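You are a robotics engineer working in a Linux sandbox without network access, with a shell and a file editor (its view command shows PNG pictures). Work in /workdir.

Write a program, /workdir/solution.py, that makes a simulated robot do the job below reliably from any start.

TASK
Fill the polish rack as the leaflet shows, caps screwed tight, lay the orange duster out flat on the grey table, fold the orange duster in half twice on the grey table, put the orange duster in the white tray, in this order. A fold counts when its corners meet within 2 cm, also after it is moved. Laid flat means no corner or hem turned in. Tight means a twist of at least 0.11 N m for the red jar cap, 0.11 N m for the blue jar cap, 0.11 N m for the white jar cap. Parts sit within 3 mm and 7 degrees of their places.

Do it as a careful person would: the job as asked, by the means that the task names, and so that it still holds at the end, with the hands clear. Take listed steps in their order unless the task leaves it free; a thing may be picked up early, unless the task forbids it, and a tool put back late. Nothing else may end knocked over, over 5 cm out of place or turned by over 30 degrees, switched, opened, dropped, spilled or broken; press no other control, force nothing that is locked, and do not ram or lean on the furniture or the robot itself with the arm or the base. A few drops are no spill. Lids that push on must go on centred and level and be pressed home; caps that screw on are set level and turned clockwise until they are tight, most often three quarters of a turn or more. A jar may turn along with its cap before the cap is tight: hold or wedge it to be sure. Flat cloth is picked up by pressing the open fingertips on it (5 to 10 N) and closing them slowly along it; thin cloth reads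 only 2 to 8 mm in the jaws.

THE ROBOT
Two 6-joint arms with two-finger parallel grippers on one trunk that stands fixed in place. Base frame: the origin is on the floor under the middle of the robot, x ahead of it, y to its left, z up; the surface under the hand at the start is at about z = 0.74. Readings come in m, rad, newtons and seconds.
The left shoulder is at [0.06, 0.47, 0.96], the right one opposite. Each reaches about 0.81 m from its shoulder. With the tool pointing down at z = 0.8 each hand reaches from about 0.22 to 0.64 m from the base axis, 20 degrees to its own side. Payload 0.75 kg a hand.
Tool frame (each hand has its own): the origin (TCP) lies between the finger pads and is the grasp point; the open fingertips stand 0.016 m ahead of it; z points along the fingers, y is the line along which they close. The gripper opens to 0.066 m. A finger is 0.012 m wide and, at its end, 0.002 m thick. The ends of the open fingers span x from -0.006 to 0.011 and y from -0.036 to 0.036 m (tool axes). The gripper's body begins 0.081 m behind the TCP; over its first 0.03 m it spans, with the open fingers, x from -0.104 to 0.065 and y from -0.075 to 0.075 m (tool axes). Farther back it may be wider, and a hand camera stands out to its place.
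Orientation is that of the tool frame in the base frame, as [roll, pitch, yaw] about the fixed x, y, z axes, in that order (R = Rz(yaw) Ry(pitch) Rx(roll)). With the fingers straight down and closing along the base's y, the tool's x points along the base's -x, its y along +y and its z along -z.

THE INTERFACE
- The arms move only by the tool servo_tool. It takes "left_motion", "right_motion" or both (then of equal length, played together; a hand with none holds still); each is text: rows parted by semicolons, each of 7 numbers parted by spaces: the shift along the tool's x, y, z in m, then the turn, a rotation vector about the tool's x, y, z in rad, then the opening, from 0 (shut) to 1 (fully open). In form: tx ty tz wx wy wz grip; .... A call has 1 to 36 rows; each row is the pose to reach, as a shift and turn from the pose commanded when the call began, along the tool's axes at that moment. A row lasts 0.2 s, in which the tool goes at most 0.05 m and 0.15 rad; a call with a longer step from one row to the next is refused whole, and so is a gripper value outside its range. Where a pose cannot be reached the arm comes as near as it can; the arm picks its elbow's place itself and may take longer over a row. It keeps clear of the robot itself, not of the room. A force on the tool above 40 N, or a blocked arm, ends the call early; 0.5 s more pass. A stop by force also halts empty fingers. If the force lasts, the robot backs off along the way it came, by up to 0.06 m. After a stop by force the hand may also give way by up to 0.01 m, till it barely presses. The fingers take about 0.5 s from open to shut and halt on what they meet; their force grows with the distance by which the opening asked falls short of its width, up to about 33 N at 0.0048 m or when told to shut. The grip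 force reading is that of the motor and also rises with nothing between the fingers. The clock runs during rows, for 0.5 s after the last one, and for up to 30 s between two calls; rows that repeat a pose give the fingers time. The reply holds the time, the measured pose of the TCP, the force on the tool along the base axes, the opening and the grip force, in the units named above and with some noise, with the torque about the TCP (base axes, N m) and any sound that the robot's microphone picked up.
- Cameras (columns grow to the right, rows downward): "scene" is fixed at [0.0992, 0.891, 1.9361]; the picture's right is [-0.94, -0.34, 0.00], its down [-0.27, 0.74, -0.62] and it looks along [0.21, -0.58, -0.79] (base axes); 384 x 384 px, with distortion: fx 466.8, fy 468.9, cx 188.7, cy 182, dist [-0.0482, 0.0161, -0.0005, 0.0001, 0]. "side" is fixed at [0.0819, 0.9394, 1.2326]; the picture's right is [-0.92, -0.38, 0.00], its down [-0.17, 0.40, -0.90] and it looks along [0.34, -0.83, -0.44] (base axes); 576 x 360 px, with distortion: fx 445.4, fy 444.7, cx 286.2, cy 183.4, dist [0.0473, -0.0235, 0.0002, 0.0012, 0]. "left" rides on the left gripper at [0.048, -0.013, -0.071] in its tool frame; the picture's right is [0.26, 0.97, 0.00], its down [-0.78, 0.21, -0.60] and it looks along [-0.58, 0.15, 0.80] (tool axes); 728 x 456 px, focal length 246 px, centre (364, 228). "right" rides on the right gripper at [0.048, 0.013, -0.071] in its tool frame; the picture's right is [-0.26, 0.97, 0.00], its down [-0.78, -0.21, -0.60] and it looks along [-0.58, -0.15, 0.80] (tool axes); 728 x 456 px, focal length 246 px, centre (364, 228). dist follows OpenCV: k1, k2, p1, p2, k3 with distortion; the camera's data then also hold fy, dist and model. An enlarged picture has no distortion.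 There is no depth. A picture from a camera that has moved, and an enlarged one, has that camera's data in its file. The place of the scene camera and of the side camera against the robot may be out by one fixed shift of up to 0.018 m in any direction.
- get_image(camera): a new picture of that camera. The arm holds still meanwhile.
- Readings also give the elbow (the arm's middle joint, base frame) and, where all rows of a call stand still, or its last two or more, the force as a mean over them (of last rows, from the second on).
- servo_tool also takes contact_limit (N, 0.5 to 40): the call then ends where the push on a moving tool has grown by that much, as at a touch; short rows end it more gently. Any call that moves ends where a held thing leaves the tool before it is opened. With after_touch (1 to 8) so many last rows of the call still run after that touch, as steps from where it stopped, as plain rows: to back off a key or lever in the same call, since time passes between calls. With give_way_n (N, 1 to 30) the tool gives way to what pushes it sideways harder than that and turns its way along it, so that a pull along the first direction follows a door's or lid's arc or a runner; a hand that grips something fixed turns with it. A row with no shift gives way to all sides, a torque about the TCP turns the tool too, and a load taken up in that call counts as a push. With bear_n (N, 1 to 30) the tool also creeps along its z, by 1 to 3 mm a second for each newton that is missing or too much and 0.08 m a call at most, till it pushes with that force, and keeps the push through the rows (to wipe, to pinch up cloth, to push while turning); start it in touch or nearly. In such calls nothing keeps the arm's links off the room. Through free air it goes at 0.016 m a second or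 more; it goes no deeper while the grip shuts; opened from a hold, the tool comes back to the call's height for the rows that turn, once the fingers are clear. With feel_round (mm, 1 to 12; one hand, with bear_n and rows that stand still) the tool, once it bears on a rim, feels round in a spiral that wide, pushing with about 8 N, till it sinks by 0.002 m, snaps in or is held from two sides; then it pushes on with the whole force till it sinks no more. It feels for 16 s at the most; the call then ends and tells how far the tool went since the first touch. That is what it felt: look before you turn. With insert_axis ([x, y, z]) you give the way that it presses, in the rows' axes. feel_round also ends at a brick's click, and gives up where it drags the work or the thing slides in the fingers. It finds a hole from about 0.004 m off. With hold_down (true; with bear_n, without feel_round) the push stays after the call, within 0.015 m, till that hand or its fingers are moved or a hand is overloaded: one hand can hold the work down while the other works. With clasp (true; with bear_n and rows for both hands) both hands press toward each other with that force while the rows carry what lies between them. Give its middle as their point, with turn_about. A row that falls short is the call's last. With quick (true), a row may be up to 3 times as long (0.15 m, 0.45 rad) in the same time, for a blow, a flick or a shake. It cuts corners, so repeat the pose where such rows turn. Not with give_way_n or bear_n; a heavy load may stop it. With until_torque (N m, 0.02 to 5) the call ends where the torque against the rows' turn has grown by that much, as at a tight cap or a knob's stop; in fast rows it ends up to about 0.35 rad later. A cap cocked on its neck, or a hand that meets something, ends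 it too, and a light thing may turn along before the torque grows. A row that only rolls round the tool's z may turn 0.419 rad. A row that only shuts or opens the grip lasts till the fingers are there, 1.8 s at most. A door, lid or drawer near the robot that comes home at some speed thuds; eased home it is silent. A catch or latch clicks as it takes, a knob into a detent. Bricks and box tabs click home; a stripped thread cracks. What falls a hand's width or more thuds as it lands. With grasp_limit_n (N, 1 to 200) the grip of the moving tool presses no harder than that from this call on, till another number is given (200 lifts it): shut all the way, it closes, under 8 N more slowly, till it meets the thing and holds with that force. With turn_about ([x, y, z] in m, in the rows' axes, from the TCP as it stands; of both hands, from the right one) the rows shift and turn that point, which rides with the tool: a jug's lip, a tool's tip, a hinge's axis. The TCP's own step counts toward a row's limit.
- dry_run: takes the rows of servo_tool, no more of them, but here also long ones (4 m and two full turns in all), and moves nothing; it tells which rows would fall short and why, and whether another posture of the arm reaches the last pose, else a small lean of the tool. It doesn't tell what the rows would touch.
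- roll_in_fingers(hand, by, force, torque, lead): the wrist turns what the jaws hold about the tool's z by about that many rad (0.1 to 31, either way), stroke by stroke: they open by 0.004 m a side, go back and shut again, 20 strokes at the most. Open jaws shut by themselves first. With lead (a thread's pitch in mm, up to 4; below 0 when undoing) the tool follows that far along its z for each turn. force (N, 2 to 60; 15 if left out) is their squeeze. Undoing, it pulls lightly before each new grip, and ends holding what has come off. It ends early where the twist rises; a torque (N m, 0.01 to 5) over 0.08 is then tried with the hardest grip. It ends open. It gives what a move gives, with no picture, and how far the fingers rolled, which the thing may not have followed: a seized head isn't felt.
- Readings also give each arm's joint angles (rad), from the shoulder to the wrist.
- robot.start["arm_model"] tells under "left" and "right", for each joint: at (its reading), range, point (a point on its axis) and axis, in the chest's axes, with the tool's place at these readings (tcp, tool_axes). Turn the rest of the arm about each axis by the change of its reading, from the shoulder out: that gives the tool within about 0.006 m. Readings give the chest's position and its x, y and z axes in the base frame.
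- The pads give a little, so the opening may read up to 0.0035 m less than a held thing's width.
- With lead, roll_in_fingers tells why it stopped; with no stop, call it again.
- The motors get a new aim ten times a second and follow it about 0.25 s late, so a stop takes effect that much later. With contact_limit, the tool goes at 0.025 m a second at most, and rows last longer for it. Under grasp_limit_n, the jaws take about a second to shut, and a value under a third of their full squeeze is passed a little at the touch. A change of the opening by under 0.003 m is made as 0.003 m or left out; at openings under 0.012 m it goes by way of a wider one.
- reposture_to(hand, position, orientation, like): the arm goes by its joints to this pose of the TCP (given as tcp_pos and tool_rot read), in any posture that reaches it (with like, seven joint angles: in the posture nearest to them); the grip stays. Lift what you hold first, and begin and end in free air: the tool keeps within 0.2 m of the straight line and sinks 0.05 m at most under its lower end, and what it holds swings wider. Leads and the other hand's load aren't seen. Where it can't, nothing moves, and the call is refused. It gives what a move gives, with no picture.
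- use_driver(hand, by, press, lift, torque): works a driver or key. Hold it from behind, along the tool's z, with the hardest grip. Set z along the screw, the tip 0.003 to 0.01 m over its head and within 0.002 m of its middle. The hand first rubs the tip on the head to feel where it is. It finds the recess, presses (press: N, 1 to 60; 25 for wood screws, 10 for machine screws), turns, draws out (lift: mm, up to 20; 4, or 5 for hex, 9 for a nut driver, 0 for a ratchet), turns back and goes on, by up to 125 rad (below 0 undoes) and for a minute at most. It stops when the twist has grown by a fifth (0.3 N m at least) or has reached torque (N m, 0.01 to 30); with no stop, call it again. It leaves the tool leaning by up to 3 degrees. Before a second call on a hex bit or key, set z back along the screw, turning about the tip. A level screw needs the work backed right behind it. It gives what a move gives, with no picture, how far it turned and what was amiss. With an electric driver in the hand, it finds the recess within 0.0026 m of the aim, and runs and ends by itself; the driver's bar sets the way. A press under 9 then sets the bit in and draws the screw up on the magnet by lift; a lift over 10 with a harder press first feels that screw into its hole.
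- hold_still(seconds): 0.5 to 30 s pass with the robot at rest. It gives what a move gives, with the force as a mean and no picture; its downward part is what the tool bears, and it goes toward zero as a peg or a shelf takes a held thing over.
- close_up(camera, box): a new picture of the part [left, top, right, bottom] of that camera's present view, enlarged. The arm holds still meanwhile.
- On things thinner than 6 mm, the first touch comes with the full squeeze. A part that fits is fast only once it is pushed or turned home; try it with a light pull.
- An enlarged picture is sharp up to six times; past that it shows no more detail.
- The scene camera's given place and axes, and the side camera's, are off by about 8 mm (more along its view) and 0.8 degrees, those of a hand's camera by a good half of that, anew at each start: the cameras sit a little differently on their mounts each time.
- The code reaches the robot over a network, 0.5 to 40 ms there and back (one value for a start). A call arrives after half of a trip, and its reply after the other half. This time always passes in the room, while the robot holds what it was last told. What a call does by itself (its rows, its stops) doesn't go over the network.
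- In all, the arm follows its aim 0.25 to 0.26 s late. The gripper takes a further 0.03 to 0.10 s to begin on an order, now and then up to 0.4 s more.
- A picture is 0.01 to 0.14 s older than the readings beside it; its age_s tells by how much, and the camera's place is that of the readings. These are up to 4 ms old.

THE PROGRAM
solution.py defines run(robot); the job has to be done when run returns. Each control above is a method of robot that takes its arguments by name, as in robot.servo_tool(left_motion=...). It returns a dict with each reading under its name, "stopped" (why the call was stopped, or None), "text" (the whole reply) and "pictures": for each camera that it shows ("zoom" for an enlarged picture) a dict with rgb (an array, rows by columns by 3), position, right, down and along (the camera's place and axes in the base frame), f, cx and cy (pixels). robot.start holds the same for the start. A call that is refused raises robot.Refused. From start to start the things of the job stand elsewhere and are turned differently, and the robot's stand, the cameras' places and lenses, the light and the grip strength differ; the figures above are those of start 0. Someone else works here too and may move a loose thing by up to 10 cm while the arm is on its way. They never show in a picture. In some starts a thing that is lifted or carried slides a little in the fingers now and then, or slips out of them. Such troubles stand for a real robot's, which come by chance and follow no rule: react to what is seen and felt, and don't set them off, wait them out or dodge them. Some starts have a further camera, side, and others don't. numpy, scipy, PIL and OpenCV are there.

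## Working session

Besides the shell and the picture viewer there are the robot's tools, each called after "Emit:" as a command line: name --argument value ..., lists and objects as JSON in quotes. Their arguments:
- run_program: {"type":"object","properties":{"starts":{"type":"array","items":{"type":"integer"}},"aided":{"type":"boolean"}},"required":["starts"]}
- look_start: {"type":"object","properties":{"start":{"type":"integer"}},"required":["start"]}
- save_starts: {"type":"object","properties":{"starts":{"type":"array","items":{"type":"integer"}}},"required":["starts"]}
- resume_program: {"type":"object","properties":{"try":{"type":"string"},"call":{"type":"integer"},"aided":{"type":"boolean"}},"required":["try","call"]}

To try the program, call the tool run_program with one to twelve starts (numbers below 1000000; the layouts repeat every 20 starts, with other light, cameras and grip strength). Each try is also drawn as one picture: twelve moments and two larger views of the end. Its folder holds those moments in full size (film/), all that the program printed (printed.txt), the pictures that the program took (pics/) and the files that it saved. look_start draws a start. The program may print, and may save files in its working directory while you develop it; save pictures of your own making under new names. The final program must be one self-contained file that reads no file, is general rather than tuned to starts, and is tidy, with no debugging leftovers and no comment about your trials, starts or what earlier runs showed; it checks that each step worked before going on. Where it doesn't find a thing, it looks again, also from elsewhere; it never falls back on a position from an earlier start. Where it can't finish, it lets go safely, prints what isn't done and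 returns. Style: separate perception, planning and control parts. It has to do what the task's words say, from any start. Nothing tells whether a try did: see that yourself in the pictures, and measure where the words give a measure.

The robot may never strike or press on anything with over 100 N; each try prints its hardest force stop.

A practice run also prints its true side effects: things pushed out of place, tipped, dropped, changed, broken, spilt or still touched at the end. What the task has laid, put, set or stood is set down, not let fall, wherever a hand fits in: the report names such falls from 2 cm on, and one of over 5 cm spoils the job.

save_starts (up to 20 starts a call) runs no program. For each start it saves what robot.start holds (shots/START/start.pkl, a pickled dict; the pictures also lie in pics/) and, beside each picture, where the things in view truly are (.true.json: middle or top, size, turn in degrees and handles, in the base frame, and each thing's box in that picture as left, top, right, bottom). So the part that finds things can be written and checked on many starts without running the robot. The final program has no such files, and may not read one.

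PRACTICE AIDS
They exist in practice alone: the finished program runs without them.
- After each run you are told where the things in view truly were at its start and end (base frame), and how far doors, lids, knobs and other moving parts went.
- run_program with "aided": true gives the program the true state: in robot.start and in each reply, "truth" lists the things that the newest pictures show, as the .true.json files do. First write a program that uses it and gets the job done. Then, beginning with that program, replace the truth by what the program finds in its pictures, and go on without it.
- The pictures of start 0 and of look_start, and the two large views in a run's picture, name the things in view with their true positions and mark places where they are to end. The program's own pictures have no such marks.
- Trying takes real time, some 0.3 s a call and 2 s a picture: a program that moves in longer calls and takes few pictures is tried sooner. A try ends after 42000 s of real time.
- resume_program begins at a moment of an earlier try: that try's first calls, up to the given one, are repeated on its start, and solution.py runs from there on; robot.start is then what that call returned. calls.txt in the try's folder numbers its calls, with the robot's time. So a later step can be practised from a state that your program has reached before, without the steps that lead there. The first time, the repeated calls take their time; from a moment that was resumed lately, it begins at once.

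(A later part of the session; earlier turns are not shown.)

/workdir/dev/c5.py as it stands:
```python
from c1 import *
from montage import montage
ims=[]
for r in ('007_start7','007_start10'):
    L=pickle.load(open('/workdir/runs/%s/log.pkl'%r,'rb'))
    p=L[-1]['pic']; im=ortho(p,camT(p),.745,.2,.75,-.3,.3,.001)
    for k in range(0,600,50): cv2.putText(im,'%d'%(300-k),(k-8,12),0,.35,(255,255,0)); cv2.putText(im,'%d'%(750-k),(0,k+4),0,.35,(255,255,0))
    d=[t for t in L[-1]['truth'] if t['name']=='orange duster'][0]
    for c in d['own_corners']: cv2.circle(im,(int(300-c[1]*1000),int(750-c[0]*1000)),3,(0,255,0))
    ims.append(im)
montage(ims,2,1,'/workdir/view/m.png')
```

```bash
cd /workdir && cat src/g_cloth.py src/i_hands.py src/j_job.py src/f_table.py
```

```text
# ======================================================================================
# Perception: the duster
# ======================================================================================

SIDE = 0.27
THICKNESS = 0.004
STEP = 0.002


def orangeness(colours, white):
    """Above zero for the duster's colour, below it for everything else."""
    red, green, blue = np.moveaxis(colours / white + 0.01, -1, 0)
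    return np.minimum(np.log(red / green) - 0.31, np.log(green / blue) - 0.12)


def evenly_spaced(outline):
    """A closed outline, smoothed, running anticlockwise in steps of STEP."""
    if np.cross(outline, np.roll(outline, -1, axis=0))[:, 2].sum() < 0:
        outline = outline[::-1]
    outline = np.mean([np.roll(outline, shift, axis=0) for shift in range(-2, 3)], axis=0)
    way = np.r_[0, np.cumsum(norm(np.diff(outline, axis=0)))]
    return np.column_stack([np.interp(np.arange(0, way[-1] + STEP / 2, STEP), way, values) for values in outline.T])


class Spread:
    """The duster's outline, as far as all the views agree on it."""

    def __init__(self, views, z=TABLE + THICKNESS):
        self.chart = chart = Chart((0.15, -0.7), (0.85, 0.6), z, 0.0015)
        seen = np.array([view.sees(chart.points, 0.02) for view in views])
        orange = np.array([orangeness(view.colours(chart.points), view.white()) > 0 for view in views]) & seen
        mask = (orange.any(axis=0) & (orange == seen).all(axis=0)).astype(np.uint8)
        mask = cv2.morphologyEx(cv2.morphologyEx(mask, cv2.MORPH_CLOSE, np.ones((3, 3))), cv2.MORPH_OPEN, np.ones((3, 3)))
        contours, _ = cv2.findContours(mask, cv2.RETR_EXTERNAL, cv2.CHAIN_APPROX_NONE)
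        contour = max(contours, key=cv2.contourArea, default=np.zeros((1, 1, 2), np.int32))
        self.area = cv2.contourArea(contour) * chart.cell ** 2
        self.outline = evenly_spaced(chart.place(contour[:, 0]))
        self.mask = cv2.drawContours(np.zeros_like(mask), [contour], -1, 1, cv2.FILLED)
        self.centre = chart.points[self.mask > 0].mean(axis=0)
        blind = cv2.dilate((~seen.any(axis=0)).astype(np.uint8), np.ones((7, 7)))
        self.unseen = self.outline[pixels(blind, chart.cells(self.outline) + 0.5) > 0]

    def at(self, index):
        return self.outline[np.asarray(index) % len(self.outline)]

    def angles(self, reach):
        """The outline's inner angle at each of its points, measured over `reach` steps to either side."""
        ahead, behind = (np.roll(self.outline, shift, axis=0) - self.outline for shift in (-reach, reach))
        return (bearing(behind.T) - bearing(ahead.T)) % (2 * np.pi)

    def tips(self):
        """The outline's sharp points: their indices, and how much each looks like a corner of the duster."""
        near, middle, far = (self.angles(reach) for reach in (8, 14, 20))
        sharpness = near + middle
        sharpest = np.min([np.roll(sharpness, shift) for shift in range(-10, 11)], axis=0)
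        found = np.flatnonzero((sharpness == sharpest) & (middle < 2.3))
        misfit = ((near - 1.75) / 0.5) ** 2 + ((middle - 1.65) / 0.45) ** 2 + ((far - 1.6) / 0.5) ** 2
        return found, np.exp(-misfit[found] / 2)

    def inward(self, index):
        return unit(np.cross(Z, self.at(index + 5) - self.at(index - 5)))

    def corners(self):
        """The far left, far right, near left and near right corners of a squarish outline."""
        ahead = heading(wrap(np.radians(cv2.minAreaRect(self.outline[:, :2].astype(np.float32))[2]), np.pi / 2))
        return self.outline[[np.argmax(self.outline @ (a * ahead + b * np.cross(Z, ahead))) for a in (1, -1) for b in (1, -1)]]

    def is_rectangle(self, depth, width, tolerance):
        far_left, far_right, near_left, near_right = self.corners()
        spans = [far_left - near_left, far_right - near_right, far_left - far_right, near_left - near_right,
                 far_left - near_right, far_right - near_left]
        wanted = np.repeat([depth, width, np.hypot(depth, width)], 2)
        return not len(self.unseen) and np.all(np.abs(norm(spans) - wanted) < tolerance) and self.area > 0.94 * depth * width

    def corner_near(self, point, within):
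        """The sharp corner that shows nearest to a point, or None."""
        indices, likeness = self.tips()
        corners = [corner for corner in self.at(indices[likeness > 0.3])
                   if norm(self.unseen - corner).min(initial=1) > 0.008 and norm((corner - point)[:2]) < within]
        return min(corners, key=lambda corner: norm(corner - point), default=None)

    def handle(self, index, corner):
        """Where the inner fingertip lands for a pinch at a corner or a hem, the way inward, and its leeway."""
        inward = unit(unit(self.at(index + 12) - self.at(index)) + unit(self.at(index - 12) - self.at(index))) if corner else self.inward(index)
        return at_height(self.at(index) + (0.031 if corner else 0.024) * inward, TABLE), inward, 0.95 if corner else 0.6

    def handle_pairs(self):
        """Pairs of places that may lie on one hem, the likeliest first.

        Each comes with its merit and with how far apart the hands may draw it. The first place is a corner.
        """
        (indices, likeness), found = self.tips(), []
        likeness = 0.1 + 0.9 * likeness
        for a, b in itertools.combinations(range(len(indices)), 2):
            chord, steps = norm(self.at(indices[a]) - self.at(indices[b])), indices[b] - indices[a]
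            way = STEP * min(steps, len(self.outline) - steps)
            merit = likeness[a] * likeness[b] * (0.6 + 0.4 * np.exp(-((way - SIDE) / 0.03) ** 2)) * np.interp(chord, [0.1, 0.15, 0.28, 0.3], [0, 1, 1, 0.1])
            if merit > 0:
                found.append((merit, [self.handle(indices[k], True) for k in (a, b)], 0.22 if merit > 0.2 else chord - 0.02))
        for k, sense in itertools.product(range(len(indices)), (1, -1)):
            for steps in range(20, 132, 2):
                stretch = self.at(indices[k] + sense * np.arange(steps + 1)) - self.at(indices[k])
                if norm(np.cross(stretch, unit(stretch[-1]))).max() > 0.008:
                    break
            if steps * STEP > 0.14:
                handles = [self.handle(indices[k], True), self.handle(indices[k] + sense * (steps - 14), False)]
                found.append((0.5 * likeness[k] * steps * STEP / SIDE, handles, 0))
        return sorted(found, key=lambda pair: -pair[0])


# The hand as boxes in the tool's frame: the rail, the camera, the bracket, the wrist, the fingers' roots and their ends.
HAND = np.array([[[-40, -78, -125], [40, 78, -81]], [[30, -30, -110], [66, 30, -65]], [[-112, -35, -180], [-30, 35, -95]],
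                 [[-45, -45, -260], [45, 45, -125]], [[-16, -55, -81], [16, 55, -30]], [[-8, -35, -30], [8, 35, 16]]]) / 1000
HAND_SKIN = np.array([low + (high - low) * [a, b, c] for low, high in HAND for a in np.linspace(0, 1, 4)
                      for b in np.linspace(0, 1, 4) for c in (0, 0.5, 1) if {0, 1} & {a, b}])
LEANS = np.array(sorted(([a, b, 0] for a in np.arange(-15, 16) * 0.08 for b in np.arange(-15, 16) * 0.08), key=norm))
UPRIGHT = np.zeros(3)
PINCH_WIDTH = 0.042
STAND = (pose(), (0.35, 1.3, 0.855))


def tip_of(frame):
    return apply(frame, FINGERTIP * Z)


def yaw_of(frame):
    return bearing(-turning(frame[:3, 2], -Z) @ frame[:3, 0])


def lean_of(frame):
    """A level vector that points the way the fingers lean and is as long as the lean's angle."""
    return unit(frame[:3, 2] * [1, 1, 0]) * angle_between(frame[:3, 2], -Z)


def at_tip(tip, yaw, lean):
    turn = downward(yaw, norm(lean), bearing(lean))
    return pose(turn, tip - FINGERTIP * turn[:, 2])


def hand_gap(a, b):
    """The least distance between two hands."""
    points = np.vstack([apply(inv(a) @ b, HAND_SKIN), apply(inv(b) @ a, HAND_SKIN)])[:, None]
    return norm(np.maximum(np.maximum(HAND[:, 0] - points, points - HAND[:, 1]), 0)).min()


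def usable(arm, frame, boxes):
    """Whether a pose is in reach, with the wrist well bent and the hand clear of the robot's stand, the table and the boxes."""
    if not (arm.reaches(frame, 0.08) and arm.solve(frame)[4] > 0.3):
        return False
    body = apply(frame, HAND_SKIN[HAND_SKIN[:, 2] < -0.02])
    return body[:, 2].min() > TABLE + 0.004 and clearance(body, [STAND, *boxes]) > 0.008


def stances(arm, tip, yaw, lean, boxes, count=40):
    """The usable poses with the fingertips at a point that lean most nearly as wished, each with a cost."""
    frames = ((extra @ extra, at_tip(tip, yaw, lean + extra)) for extra in LEANS if norm(lean + extra) < 1.2)
    found = list(itertools.islice((option for option in frames if usable(arm, option[1], boxes)), count))
    if not found:
        raise Setback(f"the {arm.side} hand cannot reach {np.round(tip, 2)}")
    return found


def pinch_stances(arm, inner, inward, slack, width, boxes, turn=0.0, tilts=(0.0,)):
    """Poses with one fingertip at `inner` and the other outward of it, give or take `slack`, each with a cost.

    The wrist keeps room for a later `turn`. A tilt makes the fingers point that much inward.
    """
    found = []
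    for stray, half in itertools.product(np.unique(np.linspace(-slack, slack, 9)), (-np.pi / 2, np.pi / 2)):
        closing = heading(bearing(inward) + stray)
        tip, yaw = inner - width / 2 * closing, bearing(closing) + half
        roll = wrap(yaw - arm.bearing_to(tip))
        if clearance([inner, inner - width * closing], boxes) < 0.014:
            continue
        for lean, tilt in itertools.product(np.arange(-0.6, 0.95, 0.1), tilts) if max(abs(roll), abs(roll + turn)) < 2.4 else []:
            frame = at_tip(tip, yaw, lean * heading(yaw) + tilt * closing)
            if usable(arm, frame, boxes) and arm.reaches(shifted(frame, 0.06 * Z)):
                found.append((0.6 * stray ** 2 + 0.5 * lean ** 2 + 2 * abs(tilt - tilts[0]) + 0.05 * (abs(roll) + abs(roll + turn)), frame))
    if not found:
        raise Setback(f"the {arm.side} hand cannot pinch at {np.round(inner, 2)}")
    return found


def within_reach(arm, point):
    """The point, or else the nearest one that the arm can hold its fingertips at."""
    outward = (point - arm.shoulder) * [1, 1, 0]
    return point - unit(outward) * max(0, norm(outward) - np.interp(point[2], [TABLE, TABLE + 0.2, TABLE + 0.4], [0.67, 0.75, 0.71]))


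def cheapest(options):
    """From each arm's (cost, pose) options, the cheapest choice in which the hands keep apart; also gives its cost."""
    for choice in sorted(itertools.product(*options.values()), key=lambda choice: sum(cost for cost, _ in choice)):
        frames = [frame for _, frame in choice]
        if len(frames) == 1 or hand_gap(*frames) > 0.04:
            return dict(zip(options, frames)), sum(cost for cost, _ in choice)
    raise Setback("the hands would be in each other's way")


def plan_hem_pinch(arms, spread, boxes):
    """Chooses two places on the crumpled duster for the hands, if there are any.

    Returns the hands' poses, how far apart to draw them, and how far left of the hem's middle they then are.
    """
    best = (0,)
    for merit, handles, length in spread.handle_pairs()[:8]:
        for sense in (1, -1):
            span = sense * (handles[0][0] - handles[1][0])
            turn = wrap(np.pi / 2 - bearing(span))
            if abs(turn) > 1.8 or merit < best[0]:
                continue
            try:
                frames, cost = cheapest({arm: pinch_stances(arm, *handle, PINCH_WIDTH, boxes, turn, (0, 0.15))
                                         for arm, handle in zip(arms, handles[::sense])})
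            except Setback:
                continue
            offset = 0 if length else sense * max(0, 0.225 - norm(span)) / 2
            best = max(best, (merit * np.exp(-0.2 * cost - 0.05 * abs(turn)), frames, length, offset), key=lambda plan: plan[0])
    return best[1:]


# ======================================================================================
# The job
# ======================================================================================

class Bench:
    """Knows where the rack, the dish and the tray stand, and calibrates the arms on them."""

    def __init__(self, body):
        self.body = body
        self.rack = self.dish = self.tray = None

    def view_of(self, arm, points, side=None):
        """A picture of the points from one hand, with the other one out of the way."""
        goals = {arm: vantage(arm, points, side)}
        for other in set(self.body.arms) - {arm}:
            if min(norm(other.tool[:3, 3] - place) for place in (goals[arm][:3, 3], np.mean(points, axis=0))) < 0.38:
                goals[other] = parking(other)
        self.body.move(goals, grip=1, rest=1)
        return self.body.look(arm)

    def search_rack(self, arm):
        for y, lean in ((0.35, 0.45), (0.35, 0.2), (0.15, 0.45), (0.55, 0.45), (0.35, 0.7), (-0.05, 0.6)):
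            self.body.move({arm: pose(downward(0, lean), [0.36, y, TABLE + 0.28])}, grip=1, rest=2)
            guess = RACK.guesses(self.body.look(arm), [0.5, y, MAT], 0.28)[0]
            rack = RACK.spot(self.body.look(arm, apply(guess, RACK_OUTLINE), 0.04), guess)
            if rack is not None:
                self.rack = rack_pose(*rack[:2, 3], bearing(rack[:3, 0]))
                return
        raise Setback("the rack was not found")

    def locate(self, pattern, place):
        """Finds the dish or the tray near a place, or else farther off, and measures it from over its middle."""
        for shift in ([0, 0, 0], [0, 0.15, 0], [0, -0.15, 0], [-0.12, 0, 0], [0.1, 0, 0]):
            centre = at_height(place, TABLE) + shift
            frame = find_tray(self.view_of(self.body.right, centre + pattern.box(0.05)), pattern, centre, 0.22)
            if frame is not None:
                frame = find_tray(self.view_of(self.body.right, apply(frame, pattern.box(0.015))), pattern, frame[:3, 3], 0.11)
            if frame is not None:
                return frame
        raise Setback(f"the {pattern.name} was not found")

    def sight(self, arm, pattern, frames, free, sightings):
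        """Views a pattern from many postures; tells whether one set of the arm's errors explains nearly all views."""
        misfit, earlier = [], len(sightings)
        for tool in calibration_poses(arm, pattern, frames[pattern], 10 if pattern is RACK else 7):
            if arm.reaches(tool, 0):
                self.body.move({arm: tool}, rest=3)
                view = self.body.look(arm, apply(frames[pattern], pattern.marks), 0.025 if len(sightings) > 2 else 0.06)
                frame = pattern.spot(view, frames[pattern])
                if frame is not None:
                    sightings.append((view, pattern, view.project(apply(frame, pattern.marks))))
                    misfit = calibrate(arm, sightings, frames, free)
        return len(sightings) - earlier >= (7 if pattern is RACK else 4) and np.sort(misfit)[-2] < 1.5

    def prepare_left(self):
        left, right = self.body.arms
        self.body.move({right: parking(right)})
        for _ in range(3):
            self.search_rack(left)
            frames = {RACK: self.rack}
            if self.sight(left, RACK, frames, RACK, []):
                self.rack = frames[RACK]
                return
        raise Setback("the left arm could not be calibrated")

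    def prepare_right(self):
        """The rack ties the right arm to the left one, and the dish gives it its height over the table."""
        left, right = self.body.arms
        for _ in range(3):
            self.body.move({left: parking(left)})
            frames, sightings = {RACK: self.rack}, []
            if self.sight(right, RACK, frames, None, sightings):
                frames[DISH] = self.locate(DISH, right.shoulder + [0.35, 0.17, 0])
                if self.sight(right, DISH, frames, DISH, sightings):
                    self.dish = frames[DISH]
                    self.body.move({right: parking(right)})
                    return
            self.body.move({right: parking(right)})
            self.search_rack(left)
        raise Setback("the right arm could not be calibrated")


# ======================================================================================
# Perception: the dish, the tray and the free part of the table
# ======================================================================================

def tray_pattern(name, size, radius, insets, turns, likeness):
    bend = [radius * heading(angle) for angle in np.linspace(0, 2 * np.pi, 16, endpoint=False) + np.pi / 16]
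    rims = [np.array([point + np.sign(point) * [size[0] / 2 - radius - inset, size[1] / 2 - radius - inset, 0] + size[2] * Z
                      for point in bend]) for inset in insets]
    return Pattern(name, size, Shape([], rims, 0.003), along_outline(rectangle(0, 0, *size), sum(size[:2]) / 3)[0], turns, likeness)


DISH = tray_pattern("dish", (0.21, 0.24, 0.03), 0.016, [0.0021], 2, lambda red, green, blue: np.clip(4 * (blue - red) / (blue + red), 0, 1))
TRAY = tray_pattern("tray", (0.215, 0.215, 0.025), 0.008, [0, 0.004], 4,
                    lambda red, green, blue: np.clip(6 * (np.minimum(red, blue) - 1), -0.5, 1))


def find_tray(view, pattern, place, reach):
    """The pose of the dish or the tray within reach of a place, or None."""
    floor = np.vstack([along_outline(pattern.box(-inset)[:4], 0.01)[0] for inset in (0.02, 0.035, 0.05)]) + 0.004 * Z
    for guess in pattern.guesses(view, at_height(place, TABLE), reach):
        fit = fit_shape([view], pattern.shape, guess, (0.008, 0.005, 0.003), (0.03, 0.03, 1e-4, 1e-4, 1e-4, 0.2))
        points = apply(fit.frame, floor)
        colours, white = view.colours(points[view.sees(points)]), view.white()
        colours = colours[orangeness(colours, white) < 0] / white + 0.03
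        if fit.visible > 0.6 and fit.matched > 0.2 and len(colours) > 30 and np.median(pattern.likeness(*colours.T)) > 0.4:
            return fit.frame
    return None


def bare_run(view, start, direction):
    """How far bare table stretches from a point, as the median over some lines side by side; None if out of sight."""
    steps = np.arange(0, 0.45, 0.002)
    lines = start + steps[:, None] * direction + np.linspace(-0.04, 0.04, 9)[:, None, None] * np.cross(Z, direction)
    seen = view.sees(lines)
    ends = np.argmin(seen & np.all(np.abs(view.tints(lines)) < [0.12, 0.12, 0.45], axis=-1), axis=1)
    sure = seen[np.arange(len(ends)), np.minimum(ends + 3, len(steps) - 1)] & (ends > 0)
    return np.median(steps[ends[sure]]) if sure.sum() > 3 else None
```

View /workdir/view/m.png

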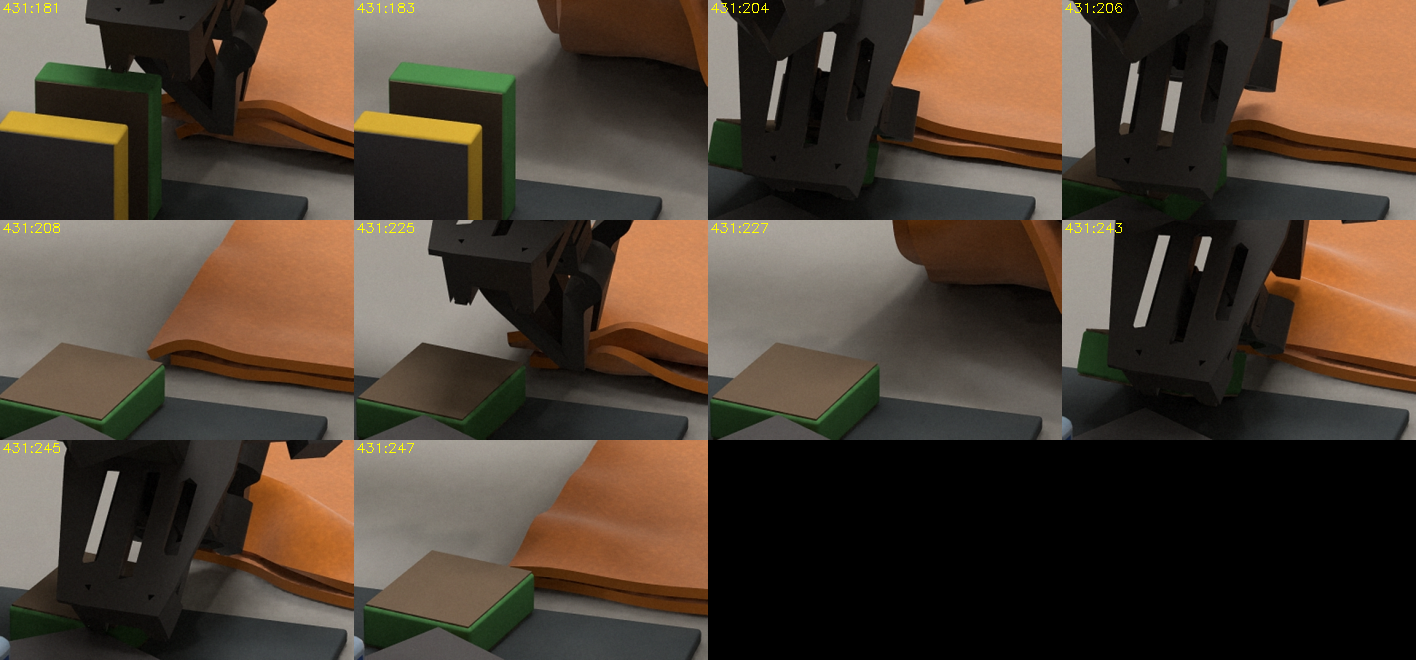

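```bash
cd /workdir && cat src/b_control.py && cat dev/harness.py && cat exp/c6.py exp/c5.py
```

```text
# ======================================================================================
# Control
# ======================================================================================

JOINTS = [0, 1, 3, 4, 5, 6]
FRICTION = np.array([2.0, 15.0, 6.5, 1.5, 3.0, 2.0]) / 1000
ROW_SECONDS = 0.2
MOST_ROWS = 27


class Arm:
    """One arm's kinematics, its calibration and its latest readings."""

    def __init__(self, side, start):
        model = start["arm_model"][side]
        points = np.array(model["point"])[JOINTS] + start["chest position"]
        self.side = side
        self.sense = np.sign(model["axis"][0][2])
        self.shoulder = points[1]
        self.upper = norm(points[2] - points[1])
        self.fore = norm(points[4] - points[2])
        self.hand = norm(np.add(model["tcp"], start["chest position"]) - points[4])
        self.crook = angle_between(points[2] - points[1], Z) * np.sign(points[2][0] - points[1][0]) - model["at"][1]
        self.low, self.high = np.array(model["range"])[JOINTS].T + [[0.04], [-0.04]]
        self.low[2], self.low[4] = self.crook + 0.3, 0.15
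        self.errors = np.zeros(15)
        self.lag, self.friction, self.reversals = np.zeros(6), FRICTION, np.zeros(6)
        self.read(start)
        self.grip = min(1.0, self.opening / FULL_OPENING)
        self.mount = inv(self.reported) @ camera_pose(start["pictures"][side])

    def read(self, reply):
        turn = Rotation.from_euler("xyz", reply[self.side + "_tool_rot"]).as_matrix()
        self.reported = pose(turn, reply[self.side + "_tcp_pos"])
        self.joints = self.inverse(self.reported)
        self.opening = reply[self.side + "_opening"]
        self.force = np.array(reply[self.side + "_ft_force"])
        self.twist = reply[self.side + "_moment"][2]

    def forward(self, q):
        waist = rot(self.sense * q[0] * Z)
        elbow = self.shoulder + waist @ rot((q[1] + self.crook) * Y) @ Z * self.upper
        forearm = waist @ rot((q[1] + q[2]) * Y)
        tool = forearm @ rot(self.sense * q[3] * Z) @ rot(q[4] * Y) @ rot(self.sense * q[5] * Z)
        return pose(tool, elbow + forearm[:, 2] * self.fore + tool[:, 2] * self.hand)

    def inverse(self, frame):
        wrist = frame[:3, 3] - self.hand * frame[:3, 2] - self.shoulder
        cosine = (wrist @ wrist - self.upper ** 2 - self.fore ** 2) / (2 * self.upper * self.fore)
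        bend = np.arccos(np.clip(cosine, -1, 1))
        rise = angle_between(wrist, Z) - np.arctan2(self.fore * np.sin(bend), self.upper + self.fore * np.cos(bend))
        rest = (rot(bearing(wrist) * Z) @ rot((rise + bend) * Y)).T @ frame[:3, :3]
        return np.array([self.sense * bearing(wrist), rise - self.crook, bend + self.crook,
                         self.sense * bearing(rest[:, 2]), angle_between(rest[:, 2], Z),
                         self.sense * np.arctan2(rest[2, 1], -rest[2, 0])])

    def true_tool(self, joints, errors):
        """The errors are six joint offsets, a shift of the whole arm and a twist of the camera's mount."""
        return shifted(self.forward(joints + errors[:6]), errors[6:9])

    def true_mount(self, errors):
        return nudge(errors[9:]) @ self.mount

    @property
    def tool(self):
        return self.true_tool(self.joints, self.errors)

    def solve(self, frame):
        """The joint readings at which the tool truly has this pose."""
        return self.inverse(shifted(frame, -self.errors[6:9])) - self.errors[:6]

    def reaches(self, frame, margin=0.05):
        joints = self.solve(frame)
        return bool(np.all(joints > self.low + margin) and np.all(joints < self.high - margin)
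                    and abs(joints[3]) < 1.7)

    def bearing_to(self, point):
        return bearing(np.asarray(point)[:2] - self.shoulder[:2])

    def route(self, frames, count):
        """Joint readings for `count` even steps along straight lines through the frames."""
        frames = [self.tool, *frames]
        rolls = [self.solve(frame)[5] for frame in frames]
        route = []
        for progress in np.linspace(0, len(frames) - 1, count + 1)[1:]:
            k = min(int(progress), len(frames) - 2)
            a, b, share = frames[k], frames[k + 1], progress - k
            turn = rot(rotvec(turning(a[:3, 2], b[:3, 2])) * share) @ a[:3, :3]
            joints = self.solve(pose(turn, a[:3, 3] + share * (b[:3, 3] - a[:3, 3])))
            joints[5] = rolls[k] + share * (rolls[k + 1] - rolls[k])
            route.append(np.clip(joints, self.low, self.high))
        return np.array(route)

    def rows_for_one_call(self, route):
        """How much of a route fits in one call, whose rows must neither turn too far nor need too much halving."""
        turns = [self.forward(joints)[:3, :3] for joints in [self.joints, *route[:MOST_ROWS]]]
        whole, steps = (norm([rotvec(a.T @ b) for a, b in pairs]) for pairs in (itertools.product(turns[:1], turns[1:]), zip(turns, turns[1:])))
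        rows = np.cumsum(2 ** np.ceil(np.log2(np.maximum(steps / 0.135, 1))))
        return max(1, int(np.sum((np.maximum.accumulate(whole) < 2.0) & (rows <= MOST_ROWS))))

    def lead(self, route):
        """How far each command has to run ahead of the route to overcome the joints' friction."""
        resting = np.abs(route - self.joints).max(axis=0) < 0.0003
        lag, leads = np.where(resting, np.clip(self.lag, -self.friction / 2, self.friction / 2), self.lag), []
        for step in np.diff(np.vstack([self.joints, route]), axis=0):
            lag = np.clip(lag + step * self.friction / 0.0008, -self.friction, self.friction)
            leads.append(lag)
        return np.array(leads)

    def note_arrival(self, start, former_lag, goal, lead):
        """Corrects the lag after a free move, and learns the friction from short moves in which a joint turned back."""
        short = np.abs(goal - start).max() < 0.12
        if short:
            turned_back = former_lag * lead < -0.3 * self.friction ** 2
            self.reversals = self.reversals + turned_back
            gain = turned_back * np.maximum(0.15, 1 / (1.5 + self.reversals))
            overshoot = (self.joints - goal) * np.sign(lead)
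            self.friction = np.clip(self.friction - gain * overshoot, 0.001, 2 * FRICTION + 0.003)
        expected = np.clip(np.where(np.abs(self.joints - start) > 0.003, np.sign(lead), self.lag), -self.friction, self.friction)
        self.lag = expected + 0.25 * short * (self.lag - expected)

    def aimed(self, point, target, way):
        """The pose that has a point of the tool at the target, after a shift along the way and a swing across it.

        The swing is left to the wrist, which has less friction than the shoulder and the elbow.
        """
        joints = self.solve(shifted(self.tool, (target - apply(self.tool, point)) @ way * way))
        bend = joints[2] - self.joints[2]
        if abs(bend) < 0.014:
            joints += bend * np.array([0, 0.5, -1, 0, 0.5, 0])
        return self.swung(self.true_tool(joints, self.errors), point, target)

    def swung(self, frame, point, target):
        """A pose turned about the wrist so that a point of the tool lies in line with the target."""
        here, wrist = apply(frame, [point, -self.hand * Z])
        swing = turning(here - wrist, target - wrist)
        return pose(swing, wrist - swing @ wrist) @ frame


class Body:
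    """Both arms: turns poses into the robot's calls and keeps the readings up to date."""

    def __init__(self, robot):
        self.robot = robot
        self.left, self.right = self.arms = [Arm(side, robot.start) for side in ("left", "right")]

    def call(self, control, **arguments):
        try:
            reply = getattr(self.robot, control)(**arguments)
        except self.robot.Refused as refusal:
            raise Setback(f"{control} was refused: {refusal}") from refusal
        if "left_tcp_pos" in reply:
            for arm in self.arms:
                arm.read(reply)
        return reply

    def servo(self, rows, **options):
        """Plays rows of seven numbers, given for each arm; steps that are too long are halved."""
        tables = np.array([[[0, 0, 0, 0, 0, 0, arm.grip], *table] for arm, table in rows.items()])
        while True:
            steps = np.diff(tables, axis=1)
            long = np.flatnonzero(np.any((norm(steps[..., :3]) > 0.049) | (norm(steps[..., 3:6]) > 0.147), axis=0))
            if not len(long):
                break
            tables = np.insert(tables, long + 1, tables[:, long] + steps[:, long] / 2, axis=1)
        motions = {arm.side + "_motion": "; ".join(" ".join(f"{value:.5f}" for value in row) for row in table[1:])
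                   for arm, table in zip(rows, tables)}
        aims = [arm.inverse(arm.forward(arm.joints + arm.lag) @ nudge(table[-1])) for arm, table in zip(rows, tables)]
        reply = self.call("servo_tool", **motions, **options)
        for arm, table, aim in zip(rows, tables, aims):
            arm.grip, arm.lag = table[-1, 6], np.zeros(6) if reply["stopped"] else wrap(aim - arm.joints)
        return reply

    def play(self, routes, grip=None, rest=0, pressing=False, **options):
        """Follows joint routes; returns why the robot stopped early, if it did."""
        while len(next(iter(routes.values()))):
            count = min(arm.rows_for_one_call(route) for arm, route in routes.items())
            rows, moves = {}, {}
            for arm, route in routes.items():
                leads = arm.lead(route[:count])
                origin = inv(arm.forward(arm.joints + arm.lag))
                steps = [origin @ arm.forward(joints) for joints in route[:count] + leads]
                steps += steps[-1:] * (rest if count == len(route) else 0)
                rows[arm] = [[*step[:3, 3], *rotvec(step[:3, :3]), arm.grip if grip is None else grip] for step in steps]
                moves[arm] = arm.joints, arm.lag, route[count - 1], leads[-1]
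            stopped = self.servo(rows, **options)["stopped"]
            if stopped:
                return stopped
            for arm in [] if pressing else routes:
                arm.note_arrival(*moves[arm])
            routes = {arm: route[count:] for arm, route in routes.items()}
        return None

    def follow(self, paths, speed=0.19, turn_rate=0.6, **options):
        """Takes each arm through its list of poses, all arms in step."""
        count = 1
        for arm, frames in paths.items():
            if not all(arm.reaches(frame, margin=-0.02) for frame in frames):
                raise Setback(f"the {arm.side} hand cannot reach {np.round(frames[-1][:3, 3], 3)}")
            tools = [arm.forward(joints) for joints in [arm.joints, *arm.route(frames, 6 * len(frames))]]
            for a, b in zip(tools, tools[1:]):
                seconds = max(norm(b[:3, 3] - a[:3, 3]) / speed, norm(rotvec(a[:3, :3].T @ b[:3, :3])) / turn_rate)
                count = max(count, int(np.ceil(6 * seconds / ROW_SECONDS)))
        count *= len(frames)
        return self.play({arm: arm.route(frames, count) for arm, frames in paths.items()}, **options)

    def move(self, goals, **options):
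        return self.follow({arm: [frame] for arm, frame in goals.items()}, **options)

    def line_up(self, arm, point, target, way, within=0.0008):
        """Brings a point of the tool onto the line that runs along the way through the target."""
        for _ in range(4):
            miss = target - apply(arm.tool, point)
            across = miss - miss @ way * way
            if norm(across) < within:
                return
            self.move({arm: arm.aimed(point, target - miss + across, way)}, rest=1)

    def creep(self, arm, point, target, way, gaps):
        """Takes a point of the tool along the way to a target, pausing at the gaps; returns how far it fell short."""
        for gap in gaps:
            if (target - apply(arm.tool, point)) @ way > gap + 0.001:
                self.move({arm: arm.aimed(point, target - gap * way, way)}, speed=0.03, rest=1)
            if (target - apply(arm.tool, point)) @ way > gap + 0.007:
                break
        return (target - apply(arm.tool, point)) @ way

    def stir_down(self, arm, point, target):
        """Lowers a point of the tool to a target in small circles, so that it does not stick on a chamfer."""
        start, goal = arm.joints, arm.solve(arm.aimed(point, target, -Z))
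        route = []
        for k, share in enumerate(np.linspace(0, 1, MOST_ROWS - 1)[1:]):
            frame = arm.true_tool(start + share * (goal - start), arm.errors)
            offset = 0.0018 * heading(0.4 * np.pi * k) * (share < 1)
            route.append(arm.solve(arm.swung(frame, point, apply(frame, point) + offset)))
        self.play({arm: np.array(route)}, rest=1, pressing=True)
        return (apply(arm.tool, point) - target)[2]

    def warm_up(self, arm):
        """Moves to and fro a little, from which the arm learns its joints' friction."""
        for shift in [[0.006, 0.008, 0.012], [-0.006, -0.008, -0.012]] * 3:
            self.move({arm: shifted(arm.tool, shift)}, speed=0.03, rest=1)

    def feel_in(self, arm):
        """Presses straight down and feels round until the held thing sinks into the hole under it."""
        axis = [float(value) for value in -arm.reported[2, :3]]
        self.servo({arm: [[0, 0, 0, 0, 0, 0, arm.grip]] * 3}, bear_n=6, feel_round=3, insert_axis=axis)
        arm.lag = np.zeros(6)

    def roll(self, arm, angle, lead=0.0, pace=0.14, **options):
        """Rolls the tool clockwise, advancing by `lead` for each radian; returns whether the robot stopped it."""
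        angles = np.linspace(0, angle, int(abs(angle) / pace) + 2)[1:]
        return bool(self.servo({arm: [[0, 0, lead * turn, 0, 0, turn, arm.grip] for turn in angles]}, **options)["stopped"])

    def set_grip(self, arms, opening, rows=2, **options):
        """Moves only the fingers, to an opening in metres."""
        grip = float(np.clip(opening / FULL_OPENING, 0, 1))
        return self.servo({arm: [[0, 0, 0, 0, 0, 0, grip]] * rows for arm in arms}, **options)

    def look(self, arm, points=None, margin=0.02):
        """A picture from the hand's camera, enlarged round the points if any are given."""
        if points is None:
            picture = self.call("get_image", camera=arm.side)["pictures"][arm.side]
        else:
            box = zoom_box(arm.tool @ arm.true_mount(arm.errors), points, margin)
            picture = self.call("close_up", camera=arm.side, box=box)["pictures"]["zoom"]
        return View(picture, arm)


import sys,time,os; sys.path.insert(0,'/workdir/dev')
import hx; hx.G=globals()
np.set_printoptions(precision=1,suppress=True,linewidth=220)
class D: n=0; clock=0; truth={}; t0=time.time(); f=open('out.txt','w'); reply=None; verbose=False; nv=0
def say(*a): print('[%d %.0fs/%.0f]'%(D.n,D.clock,time.time()-D.t0),*a,file=D.f,flush=True)
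def mm(x): return np.round(np.asarray(x)*1000,1)
def dg(x): return np.round(np.degrees(x),1)
def diff(A,B): return '%s %s'%(mm(A[:3,3]-B[:3,3]),dg(rotvec(A[:3,:3]@B[:3,:3].T)))
_call=Body.call
def call(s,control,**kw):
    D.n+=1; r=_call(s,control,**kw); D.clock=r.get('clock',D.clock)
    if 'left_tcp_pos' in r: D.reply=r
    for t in r.get('truth') or []: D.truth[t['name']]=t
    short=[k for k in r if 'short' in k]
    if r.get('stopped') or short or D.verbose: say('  call',control,{k:v for k,v in kw.items() if 'motion' not in k},r.get('stopped'),[(k,r[k]) for k in short])
    return r
Body.call=call
_play=Body.play
def play(s,routes,*a,**k):
    before={arm:(arm.joints.copy(),arm.lag.copy(),D.n) for arm in routes}; r=_play(s,routes,*a,**k)
    with open('moves.txt','a') as f:
        for arm,route in routes.items():
            if not r and not k.get('pressing') and D.n==before[arm][2]+1: print(int(arm.sense),*np.round(np.r_[before[arm][0],before[arm][1],route[-1],arm.joints,arm.lag,k.get('rest',0),len(route)],5),file=f)
    return r
Body.play=play
_look=Body.look
os.makedirs('v',exist_ok=True)
def look(s,*a,**k):
    v=_look(s,*a,**k); v.n=D.n; hx.dump(v,'v/%04d.pkl'%D.n); return v
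Body.look=look
def snap(body,cam='scene',at=None,rad=.25):
    """dev picture from a fixed camera"""
    p=D.cams.get(cam) or D.cams['scene']; cam=cam if cam in D.cams else 'scene'
    if at is None: r=body.call('get_image',camera=cam); im=r['pictures'][cam]['rgb']
    else:
        d=np.array(at)-p['position']; z=d@p['along']; c=np.array([p['f']*(d@p['right'])/z+p['cx'],p['f']*(d@p['down'])/z+p['cy']]); q=p['f']*rad/z; H,W=p['rgb'].shape[:2]
        try: r=body.call('close_up',camera=cam,box=[int(x) for x in (max(0,c[0]-q),max(0,c[1]-q*H/W),min(W,c[0]+q),min(H,c[1]+q*H/W))]); im=r['pictures']['zoom']['rgb']
        except Setback: return
    cv2.imwrite('v/%04d.png'%D.n,im[...,::-1])
def checkpoint(name,obj):
    hx.dump((obj,D.n,D.truth,D.cams),'ck_%s.pkl'%name); say('checkpoint',name,'at call',D.n)
def begin(robot):
    D.cams={k:v for k,v in robot.start['pictures'].items() if k in('scene','side')}
    for t in robot.start.get('truth') or []: D.truth[t['name']]=t
def restore(robot,run,name):
    obj,D.n,D.truth,D.cams=hx.load('/workdir/runs/%s*/ck_%s.pkl'%(run,name)); obj.body.robot=robot
    for a in obj.body.arms: a.friction=getattr(a,'friction',FRICTION); a.reversals=getattr(a,'reversals',np.zeros(6))
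    return obj
def watch(name,show,owner=None):
    f=getattr(owner,name) if owner else globals()[name]
    def g(*a,**k):
        try: r=f(*a,**k)
        except Setback as e: say(name,'Setback',e); raise
        say(name,show(r,*a,**k)); return r
    if owner: setattr(owner,name,g)
    else: globals()[name]=g
def cloth_truth():
    d=D.truth.get('orange duster',{}); return (mm(d.get('own_corners',0)).astype(int).tolist(),'top',d.get('top_z'),'open',d.get('lies_open'))
def chart_png(views,sp=None,lo=(.22,-.3),hi=(.75,.35),z=TABLE+.004,marks=()):
    ch=Chart(lo,hi,z,.001); im=np.zeros(ch.points.shape,np.float32)
    for v in views[::-1]: s=v.sees(ch.points); im[s]=(v.colours(ch.points)/v.white()*170)[s]
    im=np.clip(im,0,255).astype(np.uint8)
    if sp is not None: cv2.polylines(im,[ch.cells(sp.outline).astype(np.int32)],True,(0,255,0))
    for c in D.truth.get('orange duster',{}).get('own_corners',[]): cv2.circle(im,tuple(int(x) for x in ch.cells(c)),3,(0,0,255),-1)
    for c in marks: cv2.circle(im,tuple(int(x) for x in ch.cells(c)),4,(255,0,255),-1)
    cv2.imwrite('v/%04dc.png'%D.n,im.transpose(1,0,2)[::-1,::-1,::-1])
def run(robot):
    import traceback
    try: main(robot)
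    except BaseException as e: say('EXC',repr(e)[:300],[(f.name,f.lineno) for f in traceback.extract_tb(e.__traceback__) if f.name not in('g','run','call','play')][-5:])
def part_truth(name):
    return [t for k,t in D.truth.items() if k.split()[0]==name.split()[0] and ('jar' in k or 'block' in k)][0]
def seat_error(p):
    t=part_truth(p.name); r=D.truth['beech polish rack']; c=apply(inv(rack_pose(*r['centre'][:2],np.radians(r['yaw']+90))),t['centre'])
    return mm(c-[POCKET_X,POCKETS[p.pocket],RACK_FLOOR+p.form.size[2]/2]),t['yaw']-r['yaw'],t['tilt'],{k:v for k,v in t.items() if k not in('name','box','centre','size','yaw','tilt','foot_top_z')},r['centre'][:2],r['yaw']
exec(open('/workdir/exp/f5.py').read())
def main(robot):
    w=restore(robot,{431:'053',435:'054'}[start_no()]+'_start%d'%start_no(),'f1')
    w.sp=classic(w,w.sp,w.left,True,**eval("dict(%s)"%P)); checkpoint('f2',w)
exec(open('/workdir/exp/f3.py').read())
def main(robot):
    w=restore(robot,'047_start%d'%start_no(),'flat')
    w.sp=ridge1(w,w.sp); checkpoint('f1',w)
    w.sp=ridge2(w,w.sp); checkpoint('f2',w)
```

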